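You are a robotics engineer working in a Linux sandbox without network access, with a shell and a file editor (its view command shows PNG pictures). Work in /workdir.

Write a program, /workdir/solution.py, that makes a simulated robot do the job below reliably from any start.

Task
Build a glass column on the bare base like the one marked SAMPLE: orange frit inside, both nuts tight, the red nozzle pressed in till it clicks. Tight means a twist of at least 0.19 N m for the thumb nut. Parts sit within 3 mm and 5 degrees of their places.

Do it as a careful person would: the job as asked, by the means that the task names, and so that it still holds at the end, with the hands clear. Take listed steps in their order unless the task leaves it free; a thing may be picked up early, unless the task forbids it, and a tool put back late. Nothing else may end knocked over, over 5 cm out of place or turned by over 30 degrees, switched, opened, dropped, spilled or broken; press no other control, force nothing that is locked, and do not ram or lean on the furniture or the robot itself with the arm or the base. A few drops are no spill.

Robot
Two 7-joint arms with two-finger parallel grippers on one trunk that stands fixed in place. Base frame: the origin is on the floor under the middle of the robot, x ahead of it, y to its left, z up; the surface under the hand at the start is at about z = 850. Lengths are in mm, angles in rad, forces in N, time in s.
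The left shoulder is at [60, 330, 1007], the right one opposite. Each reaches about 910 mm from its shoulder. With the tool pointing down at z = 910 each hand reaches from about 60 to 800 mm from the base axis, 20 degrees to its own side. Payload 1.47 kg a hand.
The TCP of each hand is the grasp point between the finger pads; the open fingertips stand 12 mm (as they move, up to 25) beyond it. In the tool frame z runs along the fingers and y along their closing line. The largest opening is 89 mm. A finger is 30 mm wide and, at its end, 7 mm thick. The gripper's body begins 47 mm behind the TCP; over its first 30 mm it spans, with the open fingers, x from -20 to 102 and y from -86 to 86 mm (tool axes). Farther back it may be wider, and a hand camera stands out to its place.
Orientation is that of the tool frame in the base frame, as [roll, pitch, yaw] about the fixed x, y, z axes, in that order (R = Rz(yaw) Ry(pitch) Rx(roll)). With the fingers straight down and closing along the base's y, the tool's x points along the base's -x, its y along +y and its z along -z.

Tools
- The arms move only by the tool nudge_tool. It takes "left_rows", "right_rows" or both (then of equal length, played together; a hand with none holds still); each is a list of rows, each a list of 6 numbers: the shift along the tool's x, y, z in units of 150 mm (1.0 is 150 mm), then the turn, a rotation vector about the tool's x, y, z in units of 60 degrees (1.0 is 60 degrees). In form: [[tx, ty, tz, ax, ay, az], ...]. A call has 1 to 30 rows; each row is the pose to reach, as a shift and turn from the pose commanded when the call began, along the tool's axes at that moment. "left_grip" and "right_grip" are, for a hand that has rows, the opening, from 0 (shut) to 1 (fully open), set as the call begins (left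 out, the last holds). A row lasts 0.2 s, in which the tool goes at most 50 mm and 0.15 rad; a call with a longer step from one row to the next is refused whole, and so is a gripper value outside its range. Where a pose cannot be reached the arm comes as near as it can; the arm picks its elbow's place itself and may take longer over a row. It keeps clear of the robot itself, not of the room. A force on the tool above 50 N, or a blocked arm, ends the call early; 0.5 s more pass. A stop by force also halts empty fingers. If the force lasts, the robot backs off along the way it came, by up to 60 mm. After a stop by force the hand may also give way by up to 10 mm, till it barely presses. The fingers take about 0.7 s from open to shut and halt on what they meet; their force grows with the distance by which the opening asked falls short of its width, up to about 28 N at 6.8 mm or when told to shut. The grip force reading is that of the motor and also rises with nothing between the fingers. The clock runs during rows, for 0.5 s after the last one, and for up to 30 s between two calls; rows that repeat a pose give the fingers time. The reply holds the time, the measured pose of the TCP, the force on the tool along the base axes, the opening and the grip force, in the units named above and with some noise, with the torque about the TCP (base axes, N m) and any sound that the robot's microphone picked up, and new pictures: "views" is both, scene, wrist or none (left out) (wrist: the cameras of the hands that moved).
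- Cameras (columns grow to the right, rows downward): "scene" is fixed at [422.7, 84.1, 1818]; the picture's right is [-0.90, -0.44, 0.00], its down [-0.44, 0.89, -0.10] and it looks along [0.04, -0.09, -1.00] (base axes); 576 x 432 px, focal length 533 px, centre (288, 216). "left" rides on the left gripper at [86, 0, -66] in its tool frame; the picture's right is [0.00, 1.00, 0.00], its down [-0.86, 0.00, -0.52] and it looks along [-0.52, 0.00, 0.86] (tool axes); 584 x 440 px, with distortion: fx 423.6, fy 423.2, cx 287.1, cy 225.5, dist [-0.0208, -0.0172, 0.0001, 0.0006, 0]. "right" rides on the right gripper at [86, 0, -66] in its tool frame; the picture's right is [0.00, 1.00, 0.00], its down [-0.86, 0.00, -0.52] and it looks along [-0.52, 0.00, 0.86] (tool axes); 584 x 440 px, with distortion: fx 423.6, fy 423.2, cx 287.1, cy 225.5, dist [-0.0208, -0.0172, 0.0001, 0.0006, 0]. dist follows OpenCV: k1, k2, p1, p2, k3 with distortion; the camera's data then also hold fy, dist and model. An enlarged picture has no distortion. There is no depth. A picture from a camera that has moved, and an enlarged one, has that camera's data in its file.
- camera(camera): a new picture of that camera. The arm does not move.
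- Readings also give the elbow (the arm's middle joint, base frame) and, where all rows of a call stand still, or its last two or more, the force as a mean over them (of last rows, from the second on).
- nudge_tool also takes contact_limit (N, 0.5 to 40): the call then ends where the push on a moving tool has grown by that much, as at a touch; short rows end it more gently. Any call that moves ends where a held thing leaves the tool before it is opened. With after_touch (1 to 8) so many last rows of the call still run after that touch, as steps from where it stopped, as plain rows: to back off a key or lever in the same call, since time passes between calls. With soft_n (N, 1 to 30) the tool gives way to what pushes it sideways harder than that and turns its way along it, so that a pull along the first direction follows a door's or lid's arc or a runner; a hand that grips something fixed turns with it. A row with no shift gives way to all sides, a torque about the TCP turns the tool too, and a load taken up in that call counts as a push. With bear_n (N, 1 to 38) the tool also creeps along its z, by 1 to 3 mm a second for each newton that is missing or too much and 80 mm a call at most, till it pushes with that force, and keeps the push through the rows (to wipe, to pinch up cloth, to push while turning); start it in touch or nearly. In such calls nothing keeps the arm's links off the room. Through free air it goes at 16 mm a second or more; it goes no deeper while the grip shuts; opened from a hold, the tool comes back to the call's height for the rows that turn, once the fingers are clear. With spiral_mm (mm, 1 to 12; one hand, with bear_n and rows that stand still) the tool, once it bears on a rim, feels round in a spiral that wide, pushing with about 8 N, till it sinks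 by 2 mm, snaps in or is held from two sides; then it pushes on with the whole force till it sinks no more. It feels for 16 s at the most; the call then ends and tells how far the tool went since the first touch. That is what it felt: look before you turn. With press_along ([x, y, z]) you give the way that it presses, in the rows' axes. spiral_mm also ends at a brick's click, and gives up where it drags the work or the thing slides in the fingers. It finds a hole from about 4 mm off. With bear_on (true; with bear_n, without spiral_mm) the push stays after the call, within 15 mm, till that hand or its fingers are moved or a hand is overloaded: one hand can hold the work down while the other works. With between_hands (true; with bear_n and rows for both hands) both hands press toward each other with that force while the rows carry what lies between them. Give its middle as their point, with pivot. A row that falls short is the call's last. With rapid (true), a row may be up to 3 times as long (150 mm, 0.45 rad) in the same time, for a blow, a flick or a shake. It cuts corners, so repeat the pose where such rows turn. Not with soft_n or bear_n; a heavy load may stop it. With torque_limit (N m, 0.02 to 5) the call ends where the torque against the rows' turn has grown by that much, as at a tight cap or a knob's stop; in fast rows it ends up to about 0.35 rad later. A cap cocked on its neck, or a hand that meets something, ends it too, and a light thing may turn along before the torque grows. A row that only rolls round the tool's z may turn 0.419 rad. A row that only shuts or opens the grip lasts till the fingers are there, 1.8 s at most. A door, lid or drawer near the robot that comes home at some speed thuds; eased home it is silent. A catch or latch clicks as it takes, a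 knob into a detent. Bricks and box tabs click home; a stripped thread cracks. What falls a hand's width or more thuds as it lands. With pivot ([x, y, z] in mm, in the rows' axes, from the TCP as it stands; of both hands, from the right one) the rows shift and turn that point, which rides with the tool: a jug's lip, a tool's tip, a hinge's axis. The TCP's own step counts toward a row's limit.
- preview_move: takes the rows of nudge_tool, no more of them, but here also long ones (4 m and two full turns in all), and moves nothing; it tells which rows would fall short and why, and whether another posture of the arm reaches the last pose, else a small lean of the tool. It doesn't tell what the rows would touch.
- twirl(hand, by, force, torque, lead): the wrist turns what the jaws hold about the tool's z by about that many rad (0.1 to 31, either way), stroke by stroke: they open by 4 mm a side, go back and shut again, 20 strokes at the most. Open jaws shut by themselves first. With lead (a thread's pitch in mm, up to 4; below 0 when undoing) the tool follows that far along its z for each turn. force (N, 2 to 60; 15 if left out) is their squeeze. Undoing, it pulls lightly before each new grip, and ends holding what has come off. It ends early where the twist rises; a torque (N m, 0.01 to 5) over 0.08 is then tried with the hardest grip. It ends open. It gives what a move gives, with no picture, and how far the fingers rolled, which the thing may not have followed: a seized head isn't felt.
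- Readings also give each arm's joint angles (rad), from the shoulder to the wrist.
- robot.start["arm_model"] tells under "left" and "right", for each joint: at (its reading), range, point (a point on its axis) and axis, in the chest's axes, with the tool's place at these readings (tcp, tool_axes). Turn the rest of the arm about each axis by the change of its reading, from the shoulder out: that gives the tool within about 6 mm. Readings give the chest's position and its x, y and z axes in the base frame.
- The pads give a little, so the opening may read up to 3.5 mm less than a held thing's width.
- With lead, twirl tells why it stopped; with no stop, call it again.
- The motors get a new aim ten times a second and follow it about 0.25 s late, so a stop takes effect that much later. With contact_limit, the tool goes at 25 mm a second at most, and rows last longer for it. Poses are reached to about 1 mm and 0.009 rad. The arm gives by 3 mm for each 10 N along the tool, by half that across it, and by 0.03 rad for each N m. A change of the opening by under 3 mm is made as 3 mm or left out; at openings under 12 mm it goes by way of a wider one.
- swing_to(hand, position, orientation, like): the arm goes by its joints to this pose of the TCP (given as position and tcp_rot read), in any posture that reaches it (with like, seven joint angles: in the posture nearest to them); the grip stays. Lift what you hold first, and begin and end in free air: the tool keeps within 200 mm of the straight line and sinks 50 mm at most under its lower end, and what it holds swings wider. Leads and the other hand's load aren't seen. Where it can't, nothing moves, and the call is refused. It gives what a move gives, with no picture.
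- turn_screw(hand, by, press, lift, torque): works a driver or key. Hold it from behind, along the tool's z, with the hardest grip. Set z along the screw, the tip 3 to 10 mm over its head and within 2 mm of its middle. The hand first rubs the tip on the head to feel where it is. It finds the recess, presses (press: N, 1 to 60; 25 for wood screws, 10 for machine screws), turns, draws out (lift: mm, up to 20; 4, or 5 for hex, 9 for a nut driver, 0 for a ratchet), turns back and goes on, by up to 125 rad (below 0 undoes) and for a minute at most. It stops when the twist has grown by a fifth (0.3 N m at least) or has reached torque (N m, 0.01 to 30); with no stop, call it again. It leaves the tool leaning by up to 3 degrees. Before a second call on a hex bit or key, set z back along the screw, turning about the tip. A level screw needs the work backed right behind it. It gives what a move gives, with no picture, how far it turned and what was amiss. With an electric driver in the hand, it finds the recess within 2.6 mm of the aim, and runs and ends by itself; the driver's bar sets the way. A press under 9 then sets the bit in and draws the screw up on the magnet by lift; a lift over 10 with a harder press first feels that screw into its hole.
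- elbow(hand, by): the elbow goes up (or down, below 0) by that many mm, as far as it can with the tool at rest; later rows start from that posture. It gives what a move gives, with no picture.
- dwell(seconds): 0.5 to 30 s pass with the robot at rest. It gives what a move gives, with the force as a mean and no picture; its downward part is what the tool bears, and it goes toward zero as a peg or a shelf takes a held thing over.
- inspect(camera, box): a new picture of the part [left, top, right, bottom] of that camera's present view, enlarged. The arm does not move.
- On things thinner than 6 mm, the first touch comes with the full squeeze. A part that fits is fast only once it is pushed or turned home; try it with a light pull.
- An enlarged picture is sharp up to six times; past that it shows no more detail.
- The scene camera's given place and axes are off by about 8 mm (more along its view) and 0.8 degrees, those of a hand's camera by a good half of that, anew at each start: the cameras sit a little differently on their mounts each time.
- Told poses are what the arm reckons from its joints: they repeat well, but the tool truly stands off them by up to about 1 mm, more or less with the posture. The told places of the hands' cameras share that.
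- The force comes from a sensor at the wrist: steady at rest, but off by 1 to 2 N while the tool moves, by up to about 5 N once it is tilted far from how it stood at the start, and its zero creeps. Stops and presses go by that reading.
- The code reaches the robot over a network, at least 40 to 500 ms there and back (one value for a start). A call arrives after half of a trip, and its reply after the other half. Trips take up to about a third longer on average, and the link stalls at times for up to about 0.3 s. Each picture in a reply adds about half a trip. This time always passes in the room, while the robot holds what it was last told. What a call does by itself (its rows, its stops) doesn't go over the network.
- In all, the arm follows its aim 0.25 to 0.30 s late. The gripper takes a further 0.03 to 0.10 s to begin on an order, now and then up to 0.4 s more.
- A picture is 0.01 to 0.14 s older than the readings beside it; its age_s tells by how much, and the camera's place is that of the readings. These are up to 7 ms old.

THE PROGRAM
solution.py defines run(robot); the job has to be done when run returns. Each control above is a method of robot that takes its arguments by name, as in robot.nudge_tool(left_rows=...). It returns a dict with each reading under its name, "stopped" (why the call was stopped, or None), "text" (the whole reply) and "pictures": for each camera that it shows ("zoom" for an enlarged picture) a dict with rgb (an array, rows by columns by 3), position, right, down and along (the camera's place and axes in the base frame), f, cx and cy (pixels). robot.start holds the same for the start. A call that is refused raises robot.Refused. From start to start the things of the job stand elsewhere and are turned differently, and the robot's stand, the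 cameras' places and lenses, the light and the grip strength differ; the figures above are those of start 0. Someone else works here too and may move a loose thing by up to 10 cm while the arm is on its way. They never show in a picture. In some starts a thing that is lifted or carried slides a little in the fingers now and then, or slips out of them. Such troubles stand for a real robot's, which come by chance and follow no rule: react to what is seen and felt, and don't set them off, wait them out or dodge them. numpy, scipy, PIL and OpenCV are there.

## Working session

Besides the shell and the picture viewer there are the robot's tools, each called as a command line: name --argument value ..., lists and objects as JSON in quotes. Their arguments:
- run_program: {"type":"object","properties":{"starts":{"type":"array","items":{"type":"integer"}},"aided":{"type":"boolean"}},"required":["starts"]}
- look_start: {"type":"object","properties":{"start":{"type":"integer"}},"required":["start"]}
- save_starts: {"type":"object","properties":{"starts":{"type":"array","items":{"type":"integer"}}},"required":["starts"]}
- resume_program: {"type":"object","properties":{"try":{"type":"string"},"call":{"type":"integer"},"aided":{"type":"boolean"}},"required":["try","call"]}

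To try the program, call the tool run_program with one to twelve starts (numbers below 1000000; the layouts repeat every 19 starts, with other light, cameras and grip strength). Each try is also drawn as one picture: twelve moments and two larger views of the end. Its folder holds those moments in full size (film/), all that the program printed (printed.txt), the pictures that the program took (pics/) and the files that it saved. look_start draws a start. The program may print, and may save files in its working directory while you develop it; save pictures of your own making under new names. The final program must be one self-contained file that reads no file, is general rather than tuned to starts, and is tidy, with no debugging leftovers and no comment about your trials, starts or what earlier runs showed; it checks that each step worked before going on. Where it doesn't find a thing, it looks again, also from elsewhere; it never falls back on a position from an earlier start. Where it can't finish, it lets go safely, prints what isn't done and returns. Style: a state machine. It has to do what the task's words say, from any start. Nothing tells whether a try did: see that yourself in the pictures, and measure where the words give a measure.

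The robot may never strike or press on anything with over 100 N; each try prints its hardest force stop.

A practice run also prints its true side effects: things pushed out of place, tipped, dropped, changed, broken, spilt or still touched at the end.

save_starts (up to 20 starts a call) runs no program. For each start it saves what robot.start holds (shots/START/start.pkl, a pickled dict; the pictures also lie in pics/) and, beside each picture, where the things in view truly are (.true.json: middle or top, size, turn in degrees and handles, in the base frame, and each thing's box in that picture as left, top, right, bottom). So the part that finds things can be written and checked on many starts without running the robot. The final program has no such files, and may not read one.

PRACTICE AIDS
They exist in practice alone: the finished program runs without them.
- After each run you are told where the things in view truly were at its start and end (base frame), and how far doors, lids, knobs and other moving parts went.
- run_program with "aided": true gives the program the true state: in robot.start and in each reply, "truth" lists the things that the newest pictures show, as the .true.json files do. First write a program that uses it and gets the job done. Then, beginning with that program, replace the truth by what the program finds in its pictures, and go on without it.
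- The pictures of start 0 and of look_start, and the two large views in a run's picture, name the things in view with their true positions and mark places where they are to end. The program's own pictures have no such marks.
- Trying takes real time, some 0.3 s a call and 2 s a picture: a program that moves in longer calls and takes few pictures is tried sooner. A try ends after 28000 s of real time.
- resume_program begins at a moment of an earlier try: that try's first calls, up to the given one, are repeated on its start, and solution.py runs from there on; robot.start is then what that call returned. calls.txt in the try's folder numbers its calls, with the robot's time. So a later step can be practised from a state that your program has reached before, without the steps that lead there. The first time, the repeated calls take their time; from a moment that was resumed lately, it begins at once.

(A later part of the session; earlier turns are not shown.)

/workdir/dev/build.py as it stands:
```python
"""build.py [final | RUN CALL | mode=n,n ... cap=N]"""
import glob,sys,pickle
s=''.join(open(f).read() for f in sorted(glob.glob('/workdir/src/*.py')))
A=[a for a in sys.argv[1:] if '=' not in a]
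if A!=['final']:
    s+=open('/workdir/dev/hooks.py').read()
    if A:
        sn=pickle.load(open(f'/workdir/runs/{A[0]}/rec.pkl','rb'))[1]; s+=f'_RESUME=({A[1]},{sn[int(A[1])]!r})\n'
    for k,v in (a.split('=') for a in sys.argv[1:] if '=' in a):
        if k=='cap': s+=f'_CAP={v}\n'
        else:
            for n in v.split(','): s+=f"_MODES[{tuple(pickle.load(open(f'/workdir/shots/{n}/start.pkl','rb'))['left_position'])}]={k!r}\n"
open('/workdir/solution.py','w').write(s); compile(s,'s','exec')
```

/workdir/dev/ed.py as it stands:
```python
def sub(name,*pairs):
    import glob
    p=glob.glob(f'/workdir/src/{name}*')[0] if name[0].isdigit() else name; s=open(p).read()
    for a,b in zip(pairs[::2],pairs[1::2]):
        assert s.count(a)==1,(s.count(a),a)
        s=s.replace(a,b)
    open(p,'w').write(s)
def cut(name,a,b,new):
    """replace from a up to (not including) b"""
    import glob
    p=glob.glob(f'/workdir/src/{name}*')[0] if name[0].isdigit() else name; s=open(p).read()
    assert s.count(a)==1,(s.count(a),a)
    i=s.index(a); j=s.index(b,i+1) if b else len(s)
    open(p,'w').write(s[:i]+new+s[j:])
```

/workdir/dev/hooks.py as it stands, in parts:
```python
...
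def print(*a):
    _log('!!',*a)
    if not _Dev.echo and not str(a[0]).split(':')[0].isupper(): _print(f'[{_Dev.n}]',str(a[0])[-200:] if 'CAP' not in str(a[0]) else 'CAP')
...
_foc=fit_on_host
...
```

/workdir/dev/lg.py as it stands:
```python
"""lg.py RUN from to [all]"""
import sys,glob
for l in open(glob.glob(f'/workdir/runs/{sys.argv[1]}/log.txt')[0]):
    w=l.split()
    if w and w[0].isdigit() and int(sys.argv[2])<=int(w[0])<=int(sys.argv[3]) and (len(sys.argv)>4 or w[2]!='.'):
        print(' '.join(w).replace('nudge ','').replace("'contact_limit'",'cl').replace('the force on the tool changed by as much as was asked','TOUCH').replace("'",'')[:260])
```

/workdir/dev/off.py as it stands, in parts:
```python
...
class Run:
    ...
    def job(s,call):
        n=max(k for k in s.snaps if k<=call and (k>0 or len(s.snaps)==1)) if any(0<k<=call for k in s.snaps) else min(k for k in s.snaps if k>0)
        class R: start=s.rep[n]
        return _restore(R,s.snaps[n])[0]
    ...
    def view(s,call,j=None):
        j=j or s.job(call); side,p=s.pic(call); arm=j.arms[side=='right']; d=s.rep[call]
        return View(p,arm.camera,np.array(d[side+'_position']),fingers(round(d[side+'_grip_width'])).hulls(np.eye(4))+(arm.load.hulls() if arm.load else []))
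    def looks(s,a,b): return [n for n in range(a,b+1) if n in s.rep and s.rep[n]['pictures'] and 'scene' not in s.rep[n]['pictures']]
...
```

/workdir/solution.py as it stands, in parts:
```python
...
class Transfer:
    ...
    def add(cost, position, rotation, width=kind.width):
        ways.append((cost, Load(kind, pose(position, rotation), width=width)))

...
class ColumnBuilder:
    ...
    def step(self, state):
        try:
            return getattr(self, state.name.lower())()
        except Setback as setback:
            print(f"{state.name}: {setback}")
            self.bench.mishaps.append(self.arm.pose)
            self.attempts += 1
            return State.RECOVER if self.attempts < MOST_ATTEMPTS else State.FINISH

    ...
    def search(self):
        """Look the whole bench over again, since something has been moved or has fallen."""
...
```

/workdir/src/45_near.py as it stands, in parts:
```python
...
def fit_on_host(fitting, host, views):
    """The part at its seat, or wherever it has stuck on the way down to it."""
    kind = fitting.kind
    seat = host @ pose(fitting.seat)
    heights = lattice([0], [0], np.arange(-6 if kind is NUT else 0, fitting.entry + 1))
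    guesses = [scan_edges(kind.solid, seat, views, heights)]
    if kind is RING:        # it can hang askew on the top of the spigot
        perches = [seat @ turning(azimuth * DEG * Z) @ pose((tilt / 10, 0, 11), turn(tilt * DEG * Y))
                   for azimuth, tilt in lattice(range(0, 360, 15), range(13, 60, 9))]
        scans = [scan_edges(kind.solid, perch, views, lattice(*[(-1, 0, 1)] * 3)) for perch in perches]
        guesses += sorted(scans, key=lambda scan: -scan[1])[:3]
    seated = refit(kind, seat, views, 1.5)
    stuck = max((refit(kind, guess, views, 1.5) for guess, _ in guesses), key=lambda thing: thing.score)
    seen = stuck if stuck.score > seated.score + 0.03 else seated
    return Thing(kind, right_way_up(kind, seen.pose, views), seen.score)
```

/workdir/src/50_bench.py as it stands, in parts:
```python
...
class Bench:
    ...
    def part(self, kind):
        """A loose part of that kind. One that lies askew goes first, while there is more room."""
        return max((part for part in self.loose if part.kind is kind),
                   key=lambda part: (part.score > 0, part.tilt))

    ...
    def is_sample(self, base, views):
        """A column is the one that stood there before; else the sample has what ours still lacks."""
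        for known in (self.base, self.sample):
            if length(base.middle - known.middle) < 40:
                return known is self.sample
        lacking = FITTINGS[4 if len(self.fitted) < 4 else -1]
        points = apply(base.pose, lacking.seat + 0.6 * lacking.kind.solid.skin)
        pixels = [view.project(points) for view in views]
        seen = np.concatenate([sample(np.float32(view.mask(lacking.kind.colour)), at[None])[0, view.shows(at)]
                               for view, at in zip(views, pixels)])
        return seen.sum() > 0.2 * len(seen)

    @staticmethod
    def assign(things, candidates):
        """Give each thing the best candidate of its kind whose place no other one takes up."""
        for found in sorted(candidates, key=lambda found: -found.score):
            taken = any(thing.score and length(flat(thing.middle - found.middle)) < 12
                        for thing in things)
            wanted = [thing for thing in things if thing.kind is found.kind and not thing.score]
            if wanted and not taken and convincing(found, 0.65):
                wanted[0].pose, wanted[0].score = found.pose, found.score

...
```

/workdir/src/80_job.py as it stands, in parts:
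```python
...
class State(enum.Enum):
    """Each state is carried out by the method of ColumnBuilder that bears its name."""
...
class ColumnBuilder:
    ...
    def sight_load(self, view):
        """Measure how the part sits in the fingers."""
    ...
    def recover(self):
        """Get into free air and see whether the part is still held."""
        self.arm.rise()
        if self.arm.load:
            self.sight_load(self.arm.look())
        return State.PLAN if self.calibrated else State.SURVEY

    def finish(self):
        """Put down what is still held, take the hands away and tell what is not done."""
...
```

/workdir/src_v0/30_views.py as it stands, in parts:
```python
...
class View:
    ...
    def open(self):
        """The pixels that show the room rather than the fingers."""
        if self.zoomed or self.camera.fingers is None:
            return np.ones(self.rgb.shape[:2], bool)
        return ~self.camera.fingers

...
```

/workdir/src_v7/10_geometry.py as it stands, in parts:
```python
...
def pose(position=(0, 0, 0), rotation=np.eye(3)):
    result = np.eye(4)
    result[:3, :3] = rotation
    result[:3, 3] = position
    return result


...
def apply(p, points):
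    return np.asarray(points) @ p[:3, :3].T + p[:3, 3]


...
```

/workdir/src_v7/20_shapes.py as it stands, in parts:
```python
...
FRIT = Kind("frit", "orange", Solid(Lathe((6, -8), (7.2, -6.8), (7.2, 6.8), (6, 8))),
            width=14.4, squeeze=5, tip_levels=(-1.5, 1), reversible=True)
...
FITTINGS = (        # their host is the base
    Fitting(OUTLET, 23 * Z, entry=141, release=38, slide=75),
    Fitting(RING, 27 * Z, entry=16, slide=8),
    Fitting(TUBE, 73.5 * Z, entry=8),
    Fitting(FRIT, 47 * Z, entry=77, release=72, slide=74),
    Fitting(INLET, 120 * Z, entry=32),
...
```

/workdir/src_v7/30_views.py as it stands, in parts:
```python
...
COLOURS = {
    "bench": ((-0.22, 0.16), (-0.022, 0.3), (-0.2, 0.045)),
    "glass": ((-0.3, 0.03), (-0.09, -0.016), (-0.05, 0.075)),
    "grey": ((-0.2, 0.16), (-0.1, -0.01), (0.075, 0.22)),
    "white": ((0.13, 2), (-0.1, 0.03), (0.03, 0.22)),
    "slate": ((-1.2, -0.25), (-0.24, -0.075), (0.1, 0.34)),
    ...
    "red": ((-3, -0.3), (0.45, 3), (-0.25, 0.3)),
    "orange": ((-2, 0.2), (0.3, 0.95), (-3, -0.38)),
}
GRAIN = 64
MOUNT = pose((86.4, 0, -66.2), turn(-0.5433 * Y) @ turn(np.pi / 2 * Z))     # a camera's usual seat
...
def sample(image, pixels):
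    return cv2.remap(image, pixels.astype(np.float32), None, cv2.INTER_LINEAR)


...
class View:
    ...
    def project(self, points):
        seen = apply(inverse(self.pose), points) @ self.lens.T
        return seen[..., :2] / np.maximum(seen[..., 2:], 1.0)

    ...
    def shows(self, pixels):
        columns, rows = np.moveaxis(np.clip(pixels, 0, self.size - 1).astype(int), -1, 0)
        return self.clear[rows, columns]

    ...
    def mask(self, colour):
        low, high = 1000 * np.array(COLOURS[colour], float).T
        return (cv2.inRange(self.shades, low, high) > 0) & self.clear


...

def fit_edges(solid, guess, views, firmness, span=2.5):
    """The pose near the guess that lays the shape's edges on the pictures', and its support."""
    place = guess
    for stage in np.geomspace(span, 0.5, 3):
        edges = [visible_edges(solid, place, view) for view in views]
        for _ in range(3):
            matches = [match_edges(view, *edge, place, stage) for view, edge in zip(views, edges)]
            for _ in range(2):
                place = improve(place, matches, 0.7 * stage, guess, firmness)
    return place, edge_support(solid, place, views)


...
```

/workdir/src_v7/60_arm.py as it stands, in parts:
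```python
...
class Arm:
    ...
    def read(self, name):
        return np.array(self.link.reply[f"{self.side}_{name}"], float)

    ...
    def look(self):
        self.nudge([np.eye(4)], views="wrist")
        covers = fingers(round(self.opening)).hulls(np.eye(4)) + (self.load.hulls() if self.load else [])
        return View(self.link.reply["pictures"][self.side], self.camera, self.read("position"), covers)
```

View /workdir/v/a.png

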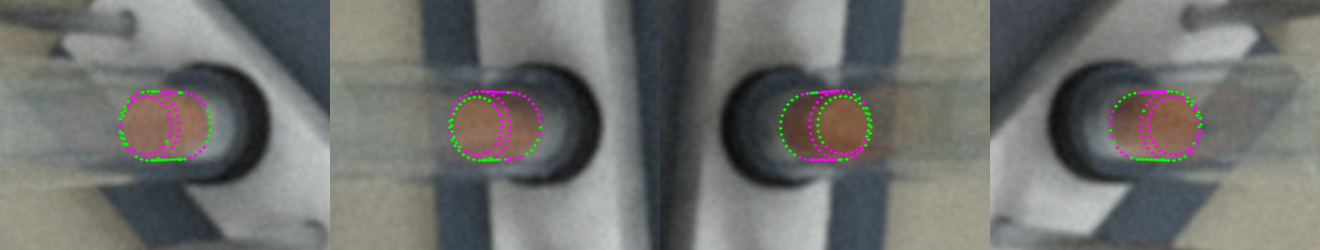

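```bash
cd /workdir; cat > /tmp/t.py <<'E'
exec(open('/workdir/dev/off.py').read())
import re
COLOURS['fg']=((-2,0.2),(0.1,0.95),(-3,-0.03))
def sh(place,views):
    points = apply(place, 0.6 * FRIT.solid.skin)
    pixels = [view.project(points) for view in views]
    s=np.vstack([sample(np.float32(view.shades), at[None])[0, view.shows(at)] for view, at in zip(views, pixels)])/1000
    seen = np.concatenate([sample(np.float32(view.mask('fg')), at[None])[0, view.shows(at)] for view, at in zip(views, pixels)])
    return np.r_[np.median(s,0),seen.mean()]
A={'frit':[],'glass tube':[]}
for d in sorted(glob.glob('/workdir/runs/04[03]_*')):
    R=Run(d.split('/')[-1])
    for l in open(d+'/log.txt'):
        m=re.match(r'\s*(\d+)\s+\d+\s+check (frit|glass tube) .* s ([\d.]+)',l)
        if m:
            n=int(m.group(1)); j=R.job(n); V=[R.view(c,j) for c in R.looks(n-6,n)[-2:]]
            t=_foc(FITTINGS[3],j.bench.base.pose,V); A[m.group(2)].append(sh(t.pose,V))
np.set_printoptions(precision=2)
for k,v in A.items(): print(k,np.percentile(v,[0,10,50,90,100],axis=0).T)
E
python3 /tmp/t.py; python3 dev/lg.py 043_start109 55 400 | grep -v -e 'PLAN' -e RECOVER | cut -c1-140 | head -70
```

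```text
frit [[-0.53 -0.5  -0.42 -0.3  -0.22]
 [ 0.23  0.23  0.3   0.32  0.33]
 [-0.2  -0.18 -0.15 -0.08 -0.07]
 [ 0.84  0.97  1.    1.    1.  ]]
glass tube [[-0.44 -0.19 -0.16 -0.06 -0.04]
 [-0.07 -0.05 -0.04 -0.03 -0.02]
 [-0.   -0.    0.01  0.07  0.09]
 [ 0.    0.    0.    0.    0.  ]]
57 128 part seal ring [604.2 44.2 868.3] tilt 0.0 s 0.82 raw 0.82
62 137 !! PICK: the right hand was stopped in row 4 (right hand): the held thing left the tool; the commanded pose is now the measured one
64 139 hand seal ring [-0.2 -0.1 23.2] moved [ 0. -0.1 -0.1] pitch 0.4 s 0.55
64 139 plan right seal ring direct pitch -0 [-0.2 -0.1 23.2]
64 139 INSERT 0
70 152 hand seal ring [-0.2 -0.2 23.2] moved [ 0. -0.1 -0. ] pitch 0.2 s 0.50
70 152 part outlet block [ 640.5 -310.1 865.6] tilt 0.0 s 0.57 raw 0.57
74 164 hand seal ring [-0.2 -0.3 23.2] moved [-0. -0.1 -0. ] pitch -0.1 s 0.53
74 164 part outlet block [ 640.4 -310. 865.6] tilt 0.0 s 0.57 raw 0.57
81 178 CHECK 0
86 192 part outlet block [ 641.6 -309.5 865.6] tilt 0.0 s 0.54 raw 0.54
86 192 check seal ring [ 642.3 -309.2 877.6] tilt 9.0 s 0.60 off [-0.1 -0.7 8. ]
86 192 PRESS 0
94 211 CHECK 0
105 229 part outlet block [ 642. -309. 865.6] tilt 0.0 s 0.57 raw 0.57
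105 229 check seal ring [ 642.3 -309.2 870.5] tilt 0.0 s 0.59 off [-0.3 -0.2 0.8]
105 229 plan right outlet block direct pitch 0 [ 0. -0. 16.6]
105 229 PICK 0
109 238 part outlet block [ 641.6 -309.4 865.6] tilt 0.0 s 0.64 raw 0.64
112 246 part outlet block [ 642. -309.1 865.6] tilt 0.0 s 0.68 raw 0.68
117 258 hand outlet block [-0. -0.1 16.3] moved [-0. -0.1 -0.5] pitch -1.4 s 0.61
117 258 plan right outlet block direct pitch 1 [-0. -0.1 16.3]
117 258 INSERT 0
119 266 !! INSERT: the right hand was stopped in row 17 (right hand): the held thing left the tool; the commanded pose is now the measured o
120 267 hand outlet block [-0. -0. 16.3] moved [-0. 0. -0.] pitch -0.2 s 0.11
120 267 SEARCH 0
164 344 base 4 base [ 517.2 -199.2 856. ] tilt 0.0 s 0.46 yaw 159.2
164 344 stock level 849.6 edge 415 | base [ 517.2 -199.2 856. ] tilt 0.0 s 0.46 | base [ 649.6 -422. 855.5] tilt 0.0 s 0.57 | parts board [6
164 344 plan right outlet block relay [490. -45. 865.6] 1 pitch 35 [-9.4 -0. 18.7]
164 344 PICK 0
167 377 part outlet block [ 595.3 -226. 865.6] tilt 0.0 s 0.62 raw 0.62
171 388 part outlet block [ 595.3 -225.9 865.9] tilt 0.0 s 0.65 raw 0.65
179 402 hand outlet block [-10.3 -0. 19. ] moved [-0.1 -0. 0.4] pitch -0.3 s 0.61
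179 402 plan right outlet block relay [490. -45. 865.6] 1 pitch 35 [-10.3 -0. 19. ]
179 402 SET_DOWN 0
190 425 hand outlet block [-12.3 -0.2 24.3] moved [-2. -0.2 5.3] pitch -6.8 s 0.37
196 445 !! SET_DOWN: the outlet block is not in the fingers
196 445 SEARCH 0
246 531 base 6 base [ 517. -199.2 855.9] tilt 0.1 s 0.43 yaw 159.2
246 531 stock level 849.6 edge 415 | base [ 517. -199.2 855.9] tilt 0.1 s 0.43 | base [ 650.1 -421.6 855.5] tilt 0.0 s 0.60 | parts board [6
246 531 plan left outlet block relay [ 550. -105. 872.1] 1 pitch 180 [29. -8. 27.6]
246 531 PICK 0
252 575 part outlet block [ 608.5 -155.8 872.3] tilt 60.7 s 0.48 raw 0.48
252 575 !! PICK: the outlet block lies otherwise than it seemed
253 576 plan left outlet block relay [ 550. -105. 872.1] 1 pitch 180 [29. 8. 27.6]
253 576 PICK 0
256 582 part outlet block [ 609.8 -142.2 863.7] tilt 119.2 s 0.71 raw 0.71
256 582 !! PICK: the outlet block lies otherwise than it seemed
256 582 plan right outlet block relay [490. 210. 872.1] 1 pitch 180 [-29. 8. 27.6]
256 582 PICK 0
263 599 part outlet block [ 610.3 -142.9 863.7] tilt 119.5 s 0.77 raw 0.77
267 610 part outlet block [ 610.3 -142.9 863.7] tilt 119.7 s 0.88 raw 0.88
272 621 hand outlet block [-28.6 7.9 27.6] moved [ 0. -0.1 0. ] pitch 0.5 s 0.46
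272 621 plan right outlet block relay [490. 210. 872.1] 1 pitch -51 [-28.6 7.9 27.6]
272 621 SET_DOWN 0
278 634 hand outlet block [-28.6 7.9 27.8] moved [0.1 0. 0.2] pitch 0.3 s 0.41
285 652 plan left outlet block relay [490. 210. 865.6] 1 pitch 0 [ 0. -0. 16.6]
285 652 PICK 0
291 667 part outlet block [470.2 206.9 864.5] tilt 128.7 s 0.00 raw 0.23
291 667 !! PICK: the outlet block is not where it was
291 667 SEARCH 0
327 728 base 4 base [ 516.9 -199.1 855.7] tilt 0.1 s 0.49 yaw -20.8
327 728 stock level 849.6 edge 415 | base [ 516.9 -199.1 855.7] tilt 0.1 s 0.49 | base [ 649.4 -418.2 857. ] tilt 4.9 s 0.62 | parts board [
327 728 plan right outlet block direct pitch 0 [ 0. -0. 16.6]
327 728 PICK 0
330 764 part outlet block [473.2 208.8 865.6] tilt 0.0 s 0.60 raw 0.60
333 772 part outlet block [473.3 208.5 865.6] tilt 0.0 s 0.71 raw 0.71
341 787 hand outlet block [ 0.2 -0. 16.9] moved [ 0. -0. 0.] pitch -0.8 s 0.63
341 787 plan right outlet block direct pitch 1 [ 0.2 -0. 16.9]
341 787 INSERT 0
```

```bash
cd /workdir; python3 - <<'E'
exec(open('/workdir/dev/ed.py').read())
sub('30','''    "orange": ((-2, 0.2), (0.3, 0.95), (-3, -0.38)),
''','''    "orange": ((-2, 0.2), (0.3, 0.95), (-3, -0.38)),
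    "orange in glass": ((-2, 0.2), (0.1, 0.95), (-3, -0.02)),
''','''def fit_edges(solid''','''def colour_share(colour, solid, place, views):
    """The share of the shape's core that the pictures show in that colour."""
    points = apply(place, 0.6 * solid.skin)
    pixels = [view.project(points) for view in views]
    seen = np.concatenate([sample(np.float32(view.mask(colour)), at[None])[0, view.shows(at)]
                           for view, at in zip(views, pixels)])
    return float(seen.sum()) / max(len(seen), 1)


def fit_edges(solid''')
cut('50','        points = apply(base.pose, lacking.seat + 0.6','\n    @staticmethod','''        return colour_share(lacking.kind.colour, lacking.kind.solid,
                            base.pose @ pose(lacking.seat), views) > 0.2
''')
sub('45','''    seen = stuck if''','''    if kind is FRIT:        # the glass veils its edges, but not its colour
        seated.pose = seat
        for thing in (seated, stuck):
            thing.score = colour_share("orange in glass", kind.solid, thing.pose, views)
    seen = stuck if''')
sub('80','''            self.sight_load(self.arm.look())
        return State.PLAN if self.calibrated''','''            self.sight_load(self.arm.look())
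        elif self.part in self.bench.loose and not self.part.score and self.attempts % 4 == 0:
            self.placed = True      # a part that keeps being missed may be in its place after all
        return State.PLAN if self.calibrated''')
E
grep -h " part .* s 0.00" runs/03[38]*/log.txt runs/04*/log.txt | awk '{print $4,$5,$NF}' | sed 's/\[.* / /' | sort | tr '\n' ';' | cut -c1-900; echo; python3 dev/lg.py 043_start110 308 345 a | grep -v swing| cut -c1-150|head -24;  python3 dev/lg.py 043_start109 505 512 a | cut -c1-150; python3 dev/lg.py 043_start106 0 620 | grep ' base [0-9]' | awk '{printf "%s:%s %s %s; ", $1,$7,$8,$NF}'
```

```text
frit  0;frit  0;frit  0.07;frit  0.07;frit  0.14;outlet block 0;outlet block 0;outlet block 0.23;seal ring 0;seal ring 0;seal ring 0.20;seal ring 147;seal ring 180;thumb nut 0;thumb nut 0;thumb nut 0.04;thumb nut 0.05;thumb nut 0.05;thumb nut 0.06;thumb nut 0.07;

309 650 . r 9 p [610.1, -134.8, 1064.5] F [-0.9, -1.6, 0.4] Mz -0.09 w 31.9 26.3
311 652 . r 2 {cl: 5} p [610.2, -133.1, 1049.7] F [-0.8, -1.3, 3.8] Mz -0.06 w 31.9 26.3
312 653 . r 1 {views: wrist} p [610.2, -133.2, 1049.6] F [-0.7, -1.3, 3.6] Mz -0.07 w 31.9 26.6
312 653 hand inlet block [-15.3 0.1 24.9] moved [-0. 0. -0.] pitch -0.4 s 0.75
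312 653 base 3 base [ 610.5 -125.7 856.4] tilt 0.0 s 0.47 yaw -92.4
313 657 . r 1 {cl: 5} p [609.6, -134.6, 1038.2] F [-1.0, -1.7, 0.6] Mz -0.1 w 31.9 26.0
314 658 . r 1 {cl: 5} p [610.5, -133.9, 1040.7] F [-0.4, -2.9, -0.1] Mz -0.04 w 31.9 26.3
315 659 . r 1 {cl: 5} p [610.5, -134.0, 1040.5] F [-0.8, -2.2, 0.1] Mz -0.07 w 31.9 26.3
316 660 . r 1 {cl: 5} p [610.3, -134.0, 1040.4] F [-1.3, -2.1, 0.2] Mz -0.08 w 31.9 26.6
317 662 . r 6 {cl: 3.0} p [610.3, -133.7, 1031.2] F [-1.4, -2.4, 0.4] Mz -0.11 w 31.9 26.6
318 665 . r 20 {cl: 4} p [610.4, -133.1, 1022.4] F [-1.1, -2.5, 1.7] Mz -0.1 w 31.9 25.7 row 10 (right hand): TOUCH
319 667 . r 14 {cl: 6} p [610.3, -133.2, 1022.4] F [-1.2, -1.8, 1.6] Mz -0.11 w 31.9 26.8 row 4 (right hand): TOUCH
320 671 . r 4 {bear_n: 6, spiral_mm: 2} p [609.9, -134.2, 1010.0] F [-1.0, -1.6, 2.5] Mz -0.11 w 31.9 25.9 row 4 (right hand): it sank and bears again
321 672 . r 2 p [609.9, -134.3, 1010.2] F [-0.9, -1.5, 1.6] Mz -0.08 w 31.9 26.7
321 672 !! INSERT: the inlet block does not go onto its seat
321 672 RECOVER 4
322 674 . r 5 p [610.1, -134.3, 1064.4] F [-0.7, -1.8, 0.0] Mz -0.08 w 31.9 26.0
323 675 . r 1 {views: wrist} p [609.9, -134.0, 1064.1] F [-0.9, -2.0, 0.3] Mz -0.09 w 31.9 25.9
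323 675 hand inlet block [-19. 0. 28.3] moved [-3.8 -0.1 3.4] pitch -2.0 s 0.74
323 675 PLAN 4
323 675 plan right inlet block direct pitch 50 [-19. 0. 28.3]
323 675 INSERT 4
324 677 . r 1 p [610.1, -133.9, 1070.2] F [-0.8, -1.8, -0.1] Mz -0.07 w 31.9 26.1
325 680 . r 9 p [574.3, -118.2, 1082.5] F [-0.7, -1.6, -0.4] Mz -0.05 w 31.9 25.8
505 1167 . r 9 p [511.0, -196.7, 1115.2] F [-0.4, -0.2, -0.2] Mz 0.01 w 23.2 19.6
506 1168 . swing r 0 p [511.2, -197.0, 1115.0] F [-0.3, -0.3, -0.4] Mz 0.0 w 23.2 20.0
507 1174 . r 12 {cl: 5} p [511.0, -195.8, 995.2] F [0.0, -0.4, -0.5] Mz 0.0 w 23.2 19.8
508 1175 . r 1 {views: wrist} p [511.0, -195.8, 995.4] F [-0.3, -0.3, -0.4] Mz 0.01 w 23.2 20.2
508 1175 hand glass tube [-2.7 0.1 48. ] moved [ 0.4 0. -0.1] pitch 0.7 s 0.35
508 1175 base 3 base [ 516.5 -198.8 855.9] tilt 0.0 s 0.53 yaw -20.9
509 1179 . r 1 {cl: 5} p [510.9, -195.2, 993.6] F [-0.3, -0.3, 0.2] Mz -0.01 w 23.2 20.3 row 1 (right hand): TOUCH
509 1179 !! INSERT: the right hand was stopped in row 1 (right hand): TOUCH; the commanded pose now lies on the rows line, as far along as the tool go
509 1179 RECOVER 2
510 1182 . r 11 p [510.7, -196.1, 1114.3] F [0.0, -0.1, -0.5] Mz -0.01 w 23.2 19.5
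511 1183 . r 1 {views: wrist} p [510.6, -196.0, 1114.2] F [-0.2, -0.2, -0.5] Mz -0.01 w 23.2 19.8
511 1183 hand glass tube [-0.8 0.2 52. ] moved [1.9 0.1 4. ] pitch 5.6 s 0.37
511 1183 PLAN 2
511 1183 plan right glass tube direct pitch 5 [-0.8 0.2 52. ]
511 1183 INSERT 2
512 1185 . r 1 p [510.2, -196.0, 1118.0] F [-0.3, -0.1, -0.4] Mz 0.0 w 23.2 20.3
48:358.4 -142.1 80.2; 48:358.4 -141.9 80.2; 107:358.5 -141.3 80.1; 111:358.4 -141.4 80.4; 123:357.8 -142.9 80.9; 127:359.1 -141.7 81.7; 146:358.9 -141.9 80.6; 150:358.8 -142.2 80.5; 162:358.7 -141.9 81.1; 184:358.4 -142.1 80.5; 188:358.5 -142.2 80.5; 201:358.9 -142.3 80.9; 224:358.2 -142.7 80.7; 228:358.2 -142.4 80.7; 241:358.4 -142.2 80.4; 275:358.4 -141.8 80.1; 279:358.3 -141.8 80.1; 293:358.2 -141.9 80.2; 312:357.6 -144.4 77.8; 352:357.8 -144.2 77.9; 375:357.5 -144.8 78.1; 379:357.3 -144.8 77.6; 391:355.1 -140.6 74.0; 409:354. -136.9 77.4; 476:354. -136. 77.7; 540:353.6 -135.1 78.0; 571:353.8 -134.4 78.1; 590:353.6 -134.3 77.6; 594:353.5 -134.6 77.6; 616:353.1 -134.3 77.6; 
```

```bash
cd /workdir; python3 - <<'E'
exec(open('/workdir/dev/ed.py').read())
sub('80','''        except Setback as setback:
            print(f"{state.name}''','''        except (Setback, ValueError) as setback:    # a fit fails where the pictures show too little
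            print(f"{state.name}''')
E
grep -c "orange in glass" src/*.py | grep -v :0; python3 dev/build.py final; python3 - <<'E'
import ast,re,collections
s=open('/workdir/solution.py').read(); t=ast.parse(s)
words=collections.Counter(re.findall(r'[A-Za-z_]\w*',s))
defs=set()
for n in ast.walk(t):
    if isinstance(n,(ast.FunctionDef,ast.ClassDef)): defs.add(n.name)
    if isinstance(n,ast.Name) and isinstance(n.ctx,ast.Store): defs.add(n.id)
    if isinstance(n,ast.Attribute) and isinstance(n.ctx,ast.Store): defs.add(n.attr)
used={n.id for n in ast.walk(t) if isinstance(n,ast.Name) and isinstance(n.ctx,ast.Load)}|{n.attr for n in ast.walk(t) if isinstance(n,ast.Attribute) and isinstance(n.ctx,ast.Load)}
print('unused',sorted(defs-used))
print('long',[(i+1,len(l)) for i,l in enumerate(s.split('\n')) if len(l)>110], len(s.split('\n')))
print([l.strip() for l in s.split('\n') if re.search(r'\b(start \d|trial|earlier run|debug|truth|open\(|pickle)',l)])
E
python3 dev/build.py 043_start108 239 cap=530
```

```text
src/30_views.py:1
src/45_near.py:1
unused ['_', '__init__', 'check', 'finish', 'pick', 'press', 'recover', 'screw', 'search', 'survey', 'tighten']
long [(1455, 111)] 2197
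[]
```

resume_program --try "043_start108" --call 239

```text
start 108: the program ran to its end; ended at 531 s after 13 calls; force stops 0; side effects: none; picture: runs/044_start108/film.png
truly, at the start (base frame, mm): column base middle [604.0, -224.0, 927.0], turned -60.0 degrees; outlet block middle [499.0, -72.0, 866.0], turned -53.0 degrees; seal ring middle [475.0, 79.0, 854.0], turned 35.0 degrees; column tube middle [586.0, -8.0, 892.0], turned -30.0 degrees; frit middle [620.0, 211.0, 857.0], turned -16.0 degrees; inlet block middle [645.0, -79.0, 862.0], turned 86.0 degrees; thumb nut middle [502.0, 132.0, 858.0], turned -5.0 degrees; thumb nut middle [438.0, -181.0, 858.0], turned 136.0 degrees; inlet nozzle middle [712.0, -51.0, 865.0], turned 87.0 degrees; column parts board middle [600.0, 115.0, 858.0], turned -90.0 degrees; sample tube middle [800.0, 300.0, 910.0], turned 175.0 degrees
truly, at the end (base frame, mm): column base middle [604.0, -224.0, 927.0], turned -60.0 degrees; outlet block middle [604.0, -224.0, 880.0], turned -60.0 degrees; seal ring middle [604.0, -225.0, 884.0], turned 16.0 degrees; column tube middle [604.0, -225.0, 930.0], turned -75.0 degrees; frit middle [603.0, -225.0, 904.0], turned -119.0 degrees; inlet block middle [702.0, -127.0, 862.0], turned 86.0 degrees; thumb nut middle [502.0, 132.0, 858.0], turned -5.0 degrees; thumb nut middle [438.0, -181.0, 858.0], turned 136.0 degrees; inlet nozzle middle [712.0, -51.0, 865.0], turned 87.0 degrees
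truly, parts that move: lab cleaner bottle trigger turns from 0 (shut) to 20 (open) degrees: -0 at the start, -0 to -0 on the way, -0 at the end; dial turns from 0 (shut) to 355 (open) degrees: 0 at the start, 0 to 0 on the way, 0 at the end; balance switch turns from 0 (shut) to 24 (open) degrees: -0 at the start, -0 to -0 on the way, -0 at the end; base cupboard door turns from 0 (shut) to 105 (open) degrees: 0 at the start, 0 to 0 on the way, 0 at the end; tip drawer slides from 0 (shut) to 380 (open) mm: 0 at the start, 0 to 0 on the way, 0 at the end
[253] CAP
real 19 cpu 2
```

```bash
cd /workdir; python3 dev/lg.py 044_start108 239 253 | cut -c1-130; python3 - <<'E'
import pickle,glob
for f in sorted(glob.glob('/workdir/runs/04[03]*/rec.pkl')):
    r,_=pickle.load(open(f,'rb')); out=[]
    for i,(n,a,k,d) in enumerate(r):
        if 'torque_limit' in k:
            h='left' if 'left_rows' in k else 'right'
            out.append(f"{d[h+'_wrist_torque'][2]-r[i-3][3][h+'_wrist_torque'][2]:.2f}"+('*' if 'torque' in (d['stopped'] or '') else ''))
    print(f.split('/')[-2][4:],*out[-4:],'| n',len(out),[(n,d['heard']) for n,a,k,d in r if d.get('heard') and ('snap' in str(d['heard']) or 'cl' in str(d['heard']) or 'crack' in str(d['heard']))])
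E
python3 dev/build.py final; sed -n 1455p solution.py
```

```text
239 506 CHECK 3
249 524 base 2 base [ 606.2 -224.3 856.4] tilt 0.0 s 0.47 yaw -60.3
249 524 check frit [ 606.2 -224.3 903.4] tilt 0.0 s 0.87 off [ 0. 0. -0.]
249 524 PLAN 4
249 524 plan right inlet block direct pitch 0 [-0. 0. 23.6]
249 524 PICK 4
253 531 !! ~~~~~^^^^^^^^^^^^^^^^^^^^^^^^^^^^^^^^^^^^^^^^
start100 0.01* -0.08* -0.10* -0.04* | n 14 [(613, 'snap')]
start101 -0.10* -0.01* -0.03* -0.10* | n 14 [(644, 'snap')]
start102 0.06* -0.22* 0.04* -0.09* | n 12 [(579, 'snap')]
start103 0.05* -0.15* -0.06* -0.04* | n 12 [(704, 'snap')]
start104 0.02* 0.07* 0.09* -0.07* | n 14 [(635, 'snap')]
start105 -0.15* 0.05* -0.08* -0.01* | n 12 [(669, 'snap')]
start107 0.02* 0.00* 0.05* 0.04* | n 14 [(559, 'snap')]
start95 0.02* 0.01* 0.19* -0.15* | n 12 [(588, 'snap')]
start96 0.01* -0.05* 0.05* -0.02* | n 12 [(590, 'snap')]
start97 -0.06* -0.04* -0.05* -0.13* | n 12 [(626, 'snap')]
start98 | n 0 []
start99 -0.15* -0.23* -0.22* -0.17* | n 12 [(618, 'snap')]
start106 0.14* 0.04* 0.08* 0.16* | n 14 [(608, 'snap')]
start108 | n 0 []
start109 -0.03* -0.30* 0.07* -0.06* | n 12 [(916, 'snap')]
start110 -0.13* -0.12* -0.08* -0.11* | n 12 [(664, 'snap')]
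start111 -0.20* -0.14* -0.10* -0.07* | n 12 [(592, 'snap')]
start112 -0.11* -0.11* -0.17* -0.14* | n 14 [(621, 'snap')]
start113 -0.02* -0.13* -0.13* -0.17* | n 12 [(534, 'snap')]
start114 -0.06* 0.01* -0.25* -0.17* | n 14 [(593, 'snap')]
start116 -0.07* -0.17* -0.11* -0.15* | n 12 [(604, 'snap')]
start122 -0.15* -0.03* -0.16* -0.15* | n 12 [(609, 'snap')]
start124 -0.11* -0.12* -0.19* -0.01* | n 12 [(619, 'snap')]
start126 0.03* -0.02* 0.02* -0.06* | n 12 [(589, 'snap')]
        """The poses that the joints pass on their way to a posture, and the heights at which they are free."""
```

```bash
cd /workdir; python3 - <<'E'
exec(open('/workdir/dev/ed.py').read())
sub('60','"""The poses that the joints pass on their way to a posture, and the heights at which they are free."""','"""The poses passed as the joints go to a posture, and the heights at which these are free."""')
E
cp -r src src_v8; python3 dev/build.py final; cp solution.py /workdir/dev/final_a.py
```

```text
(no output)
```

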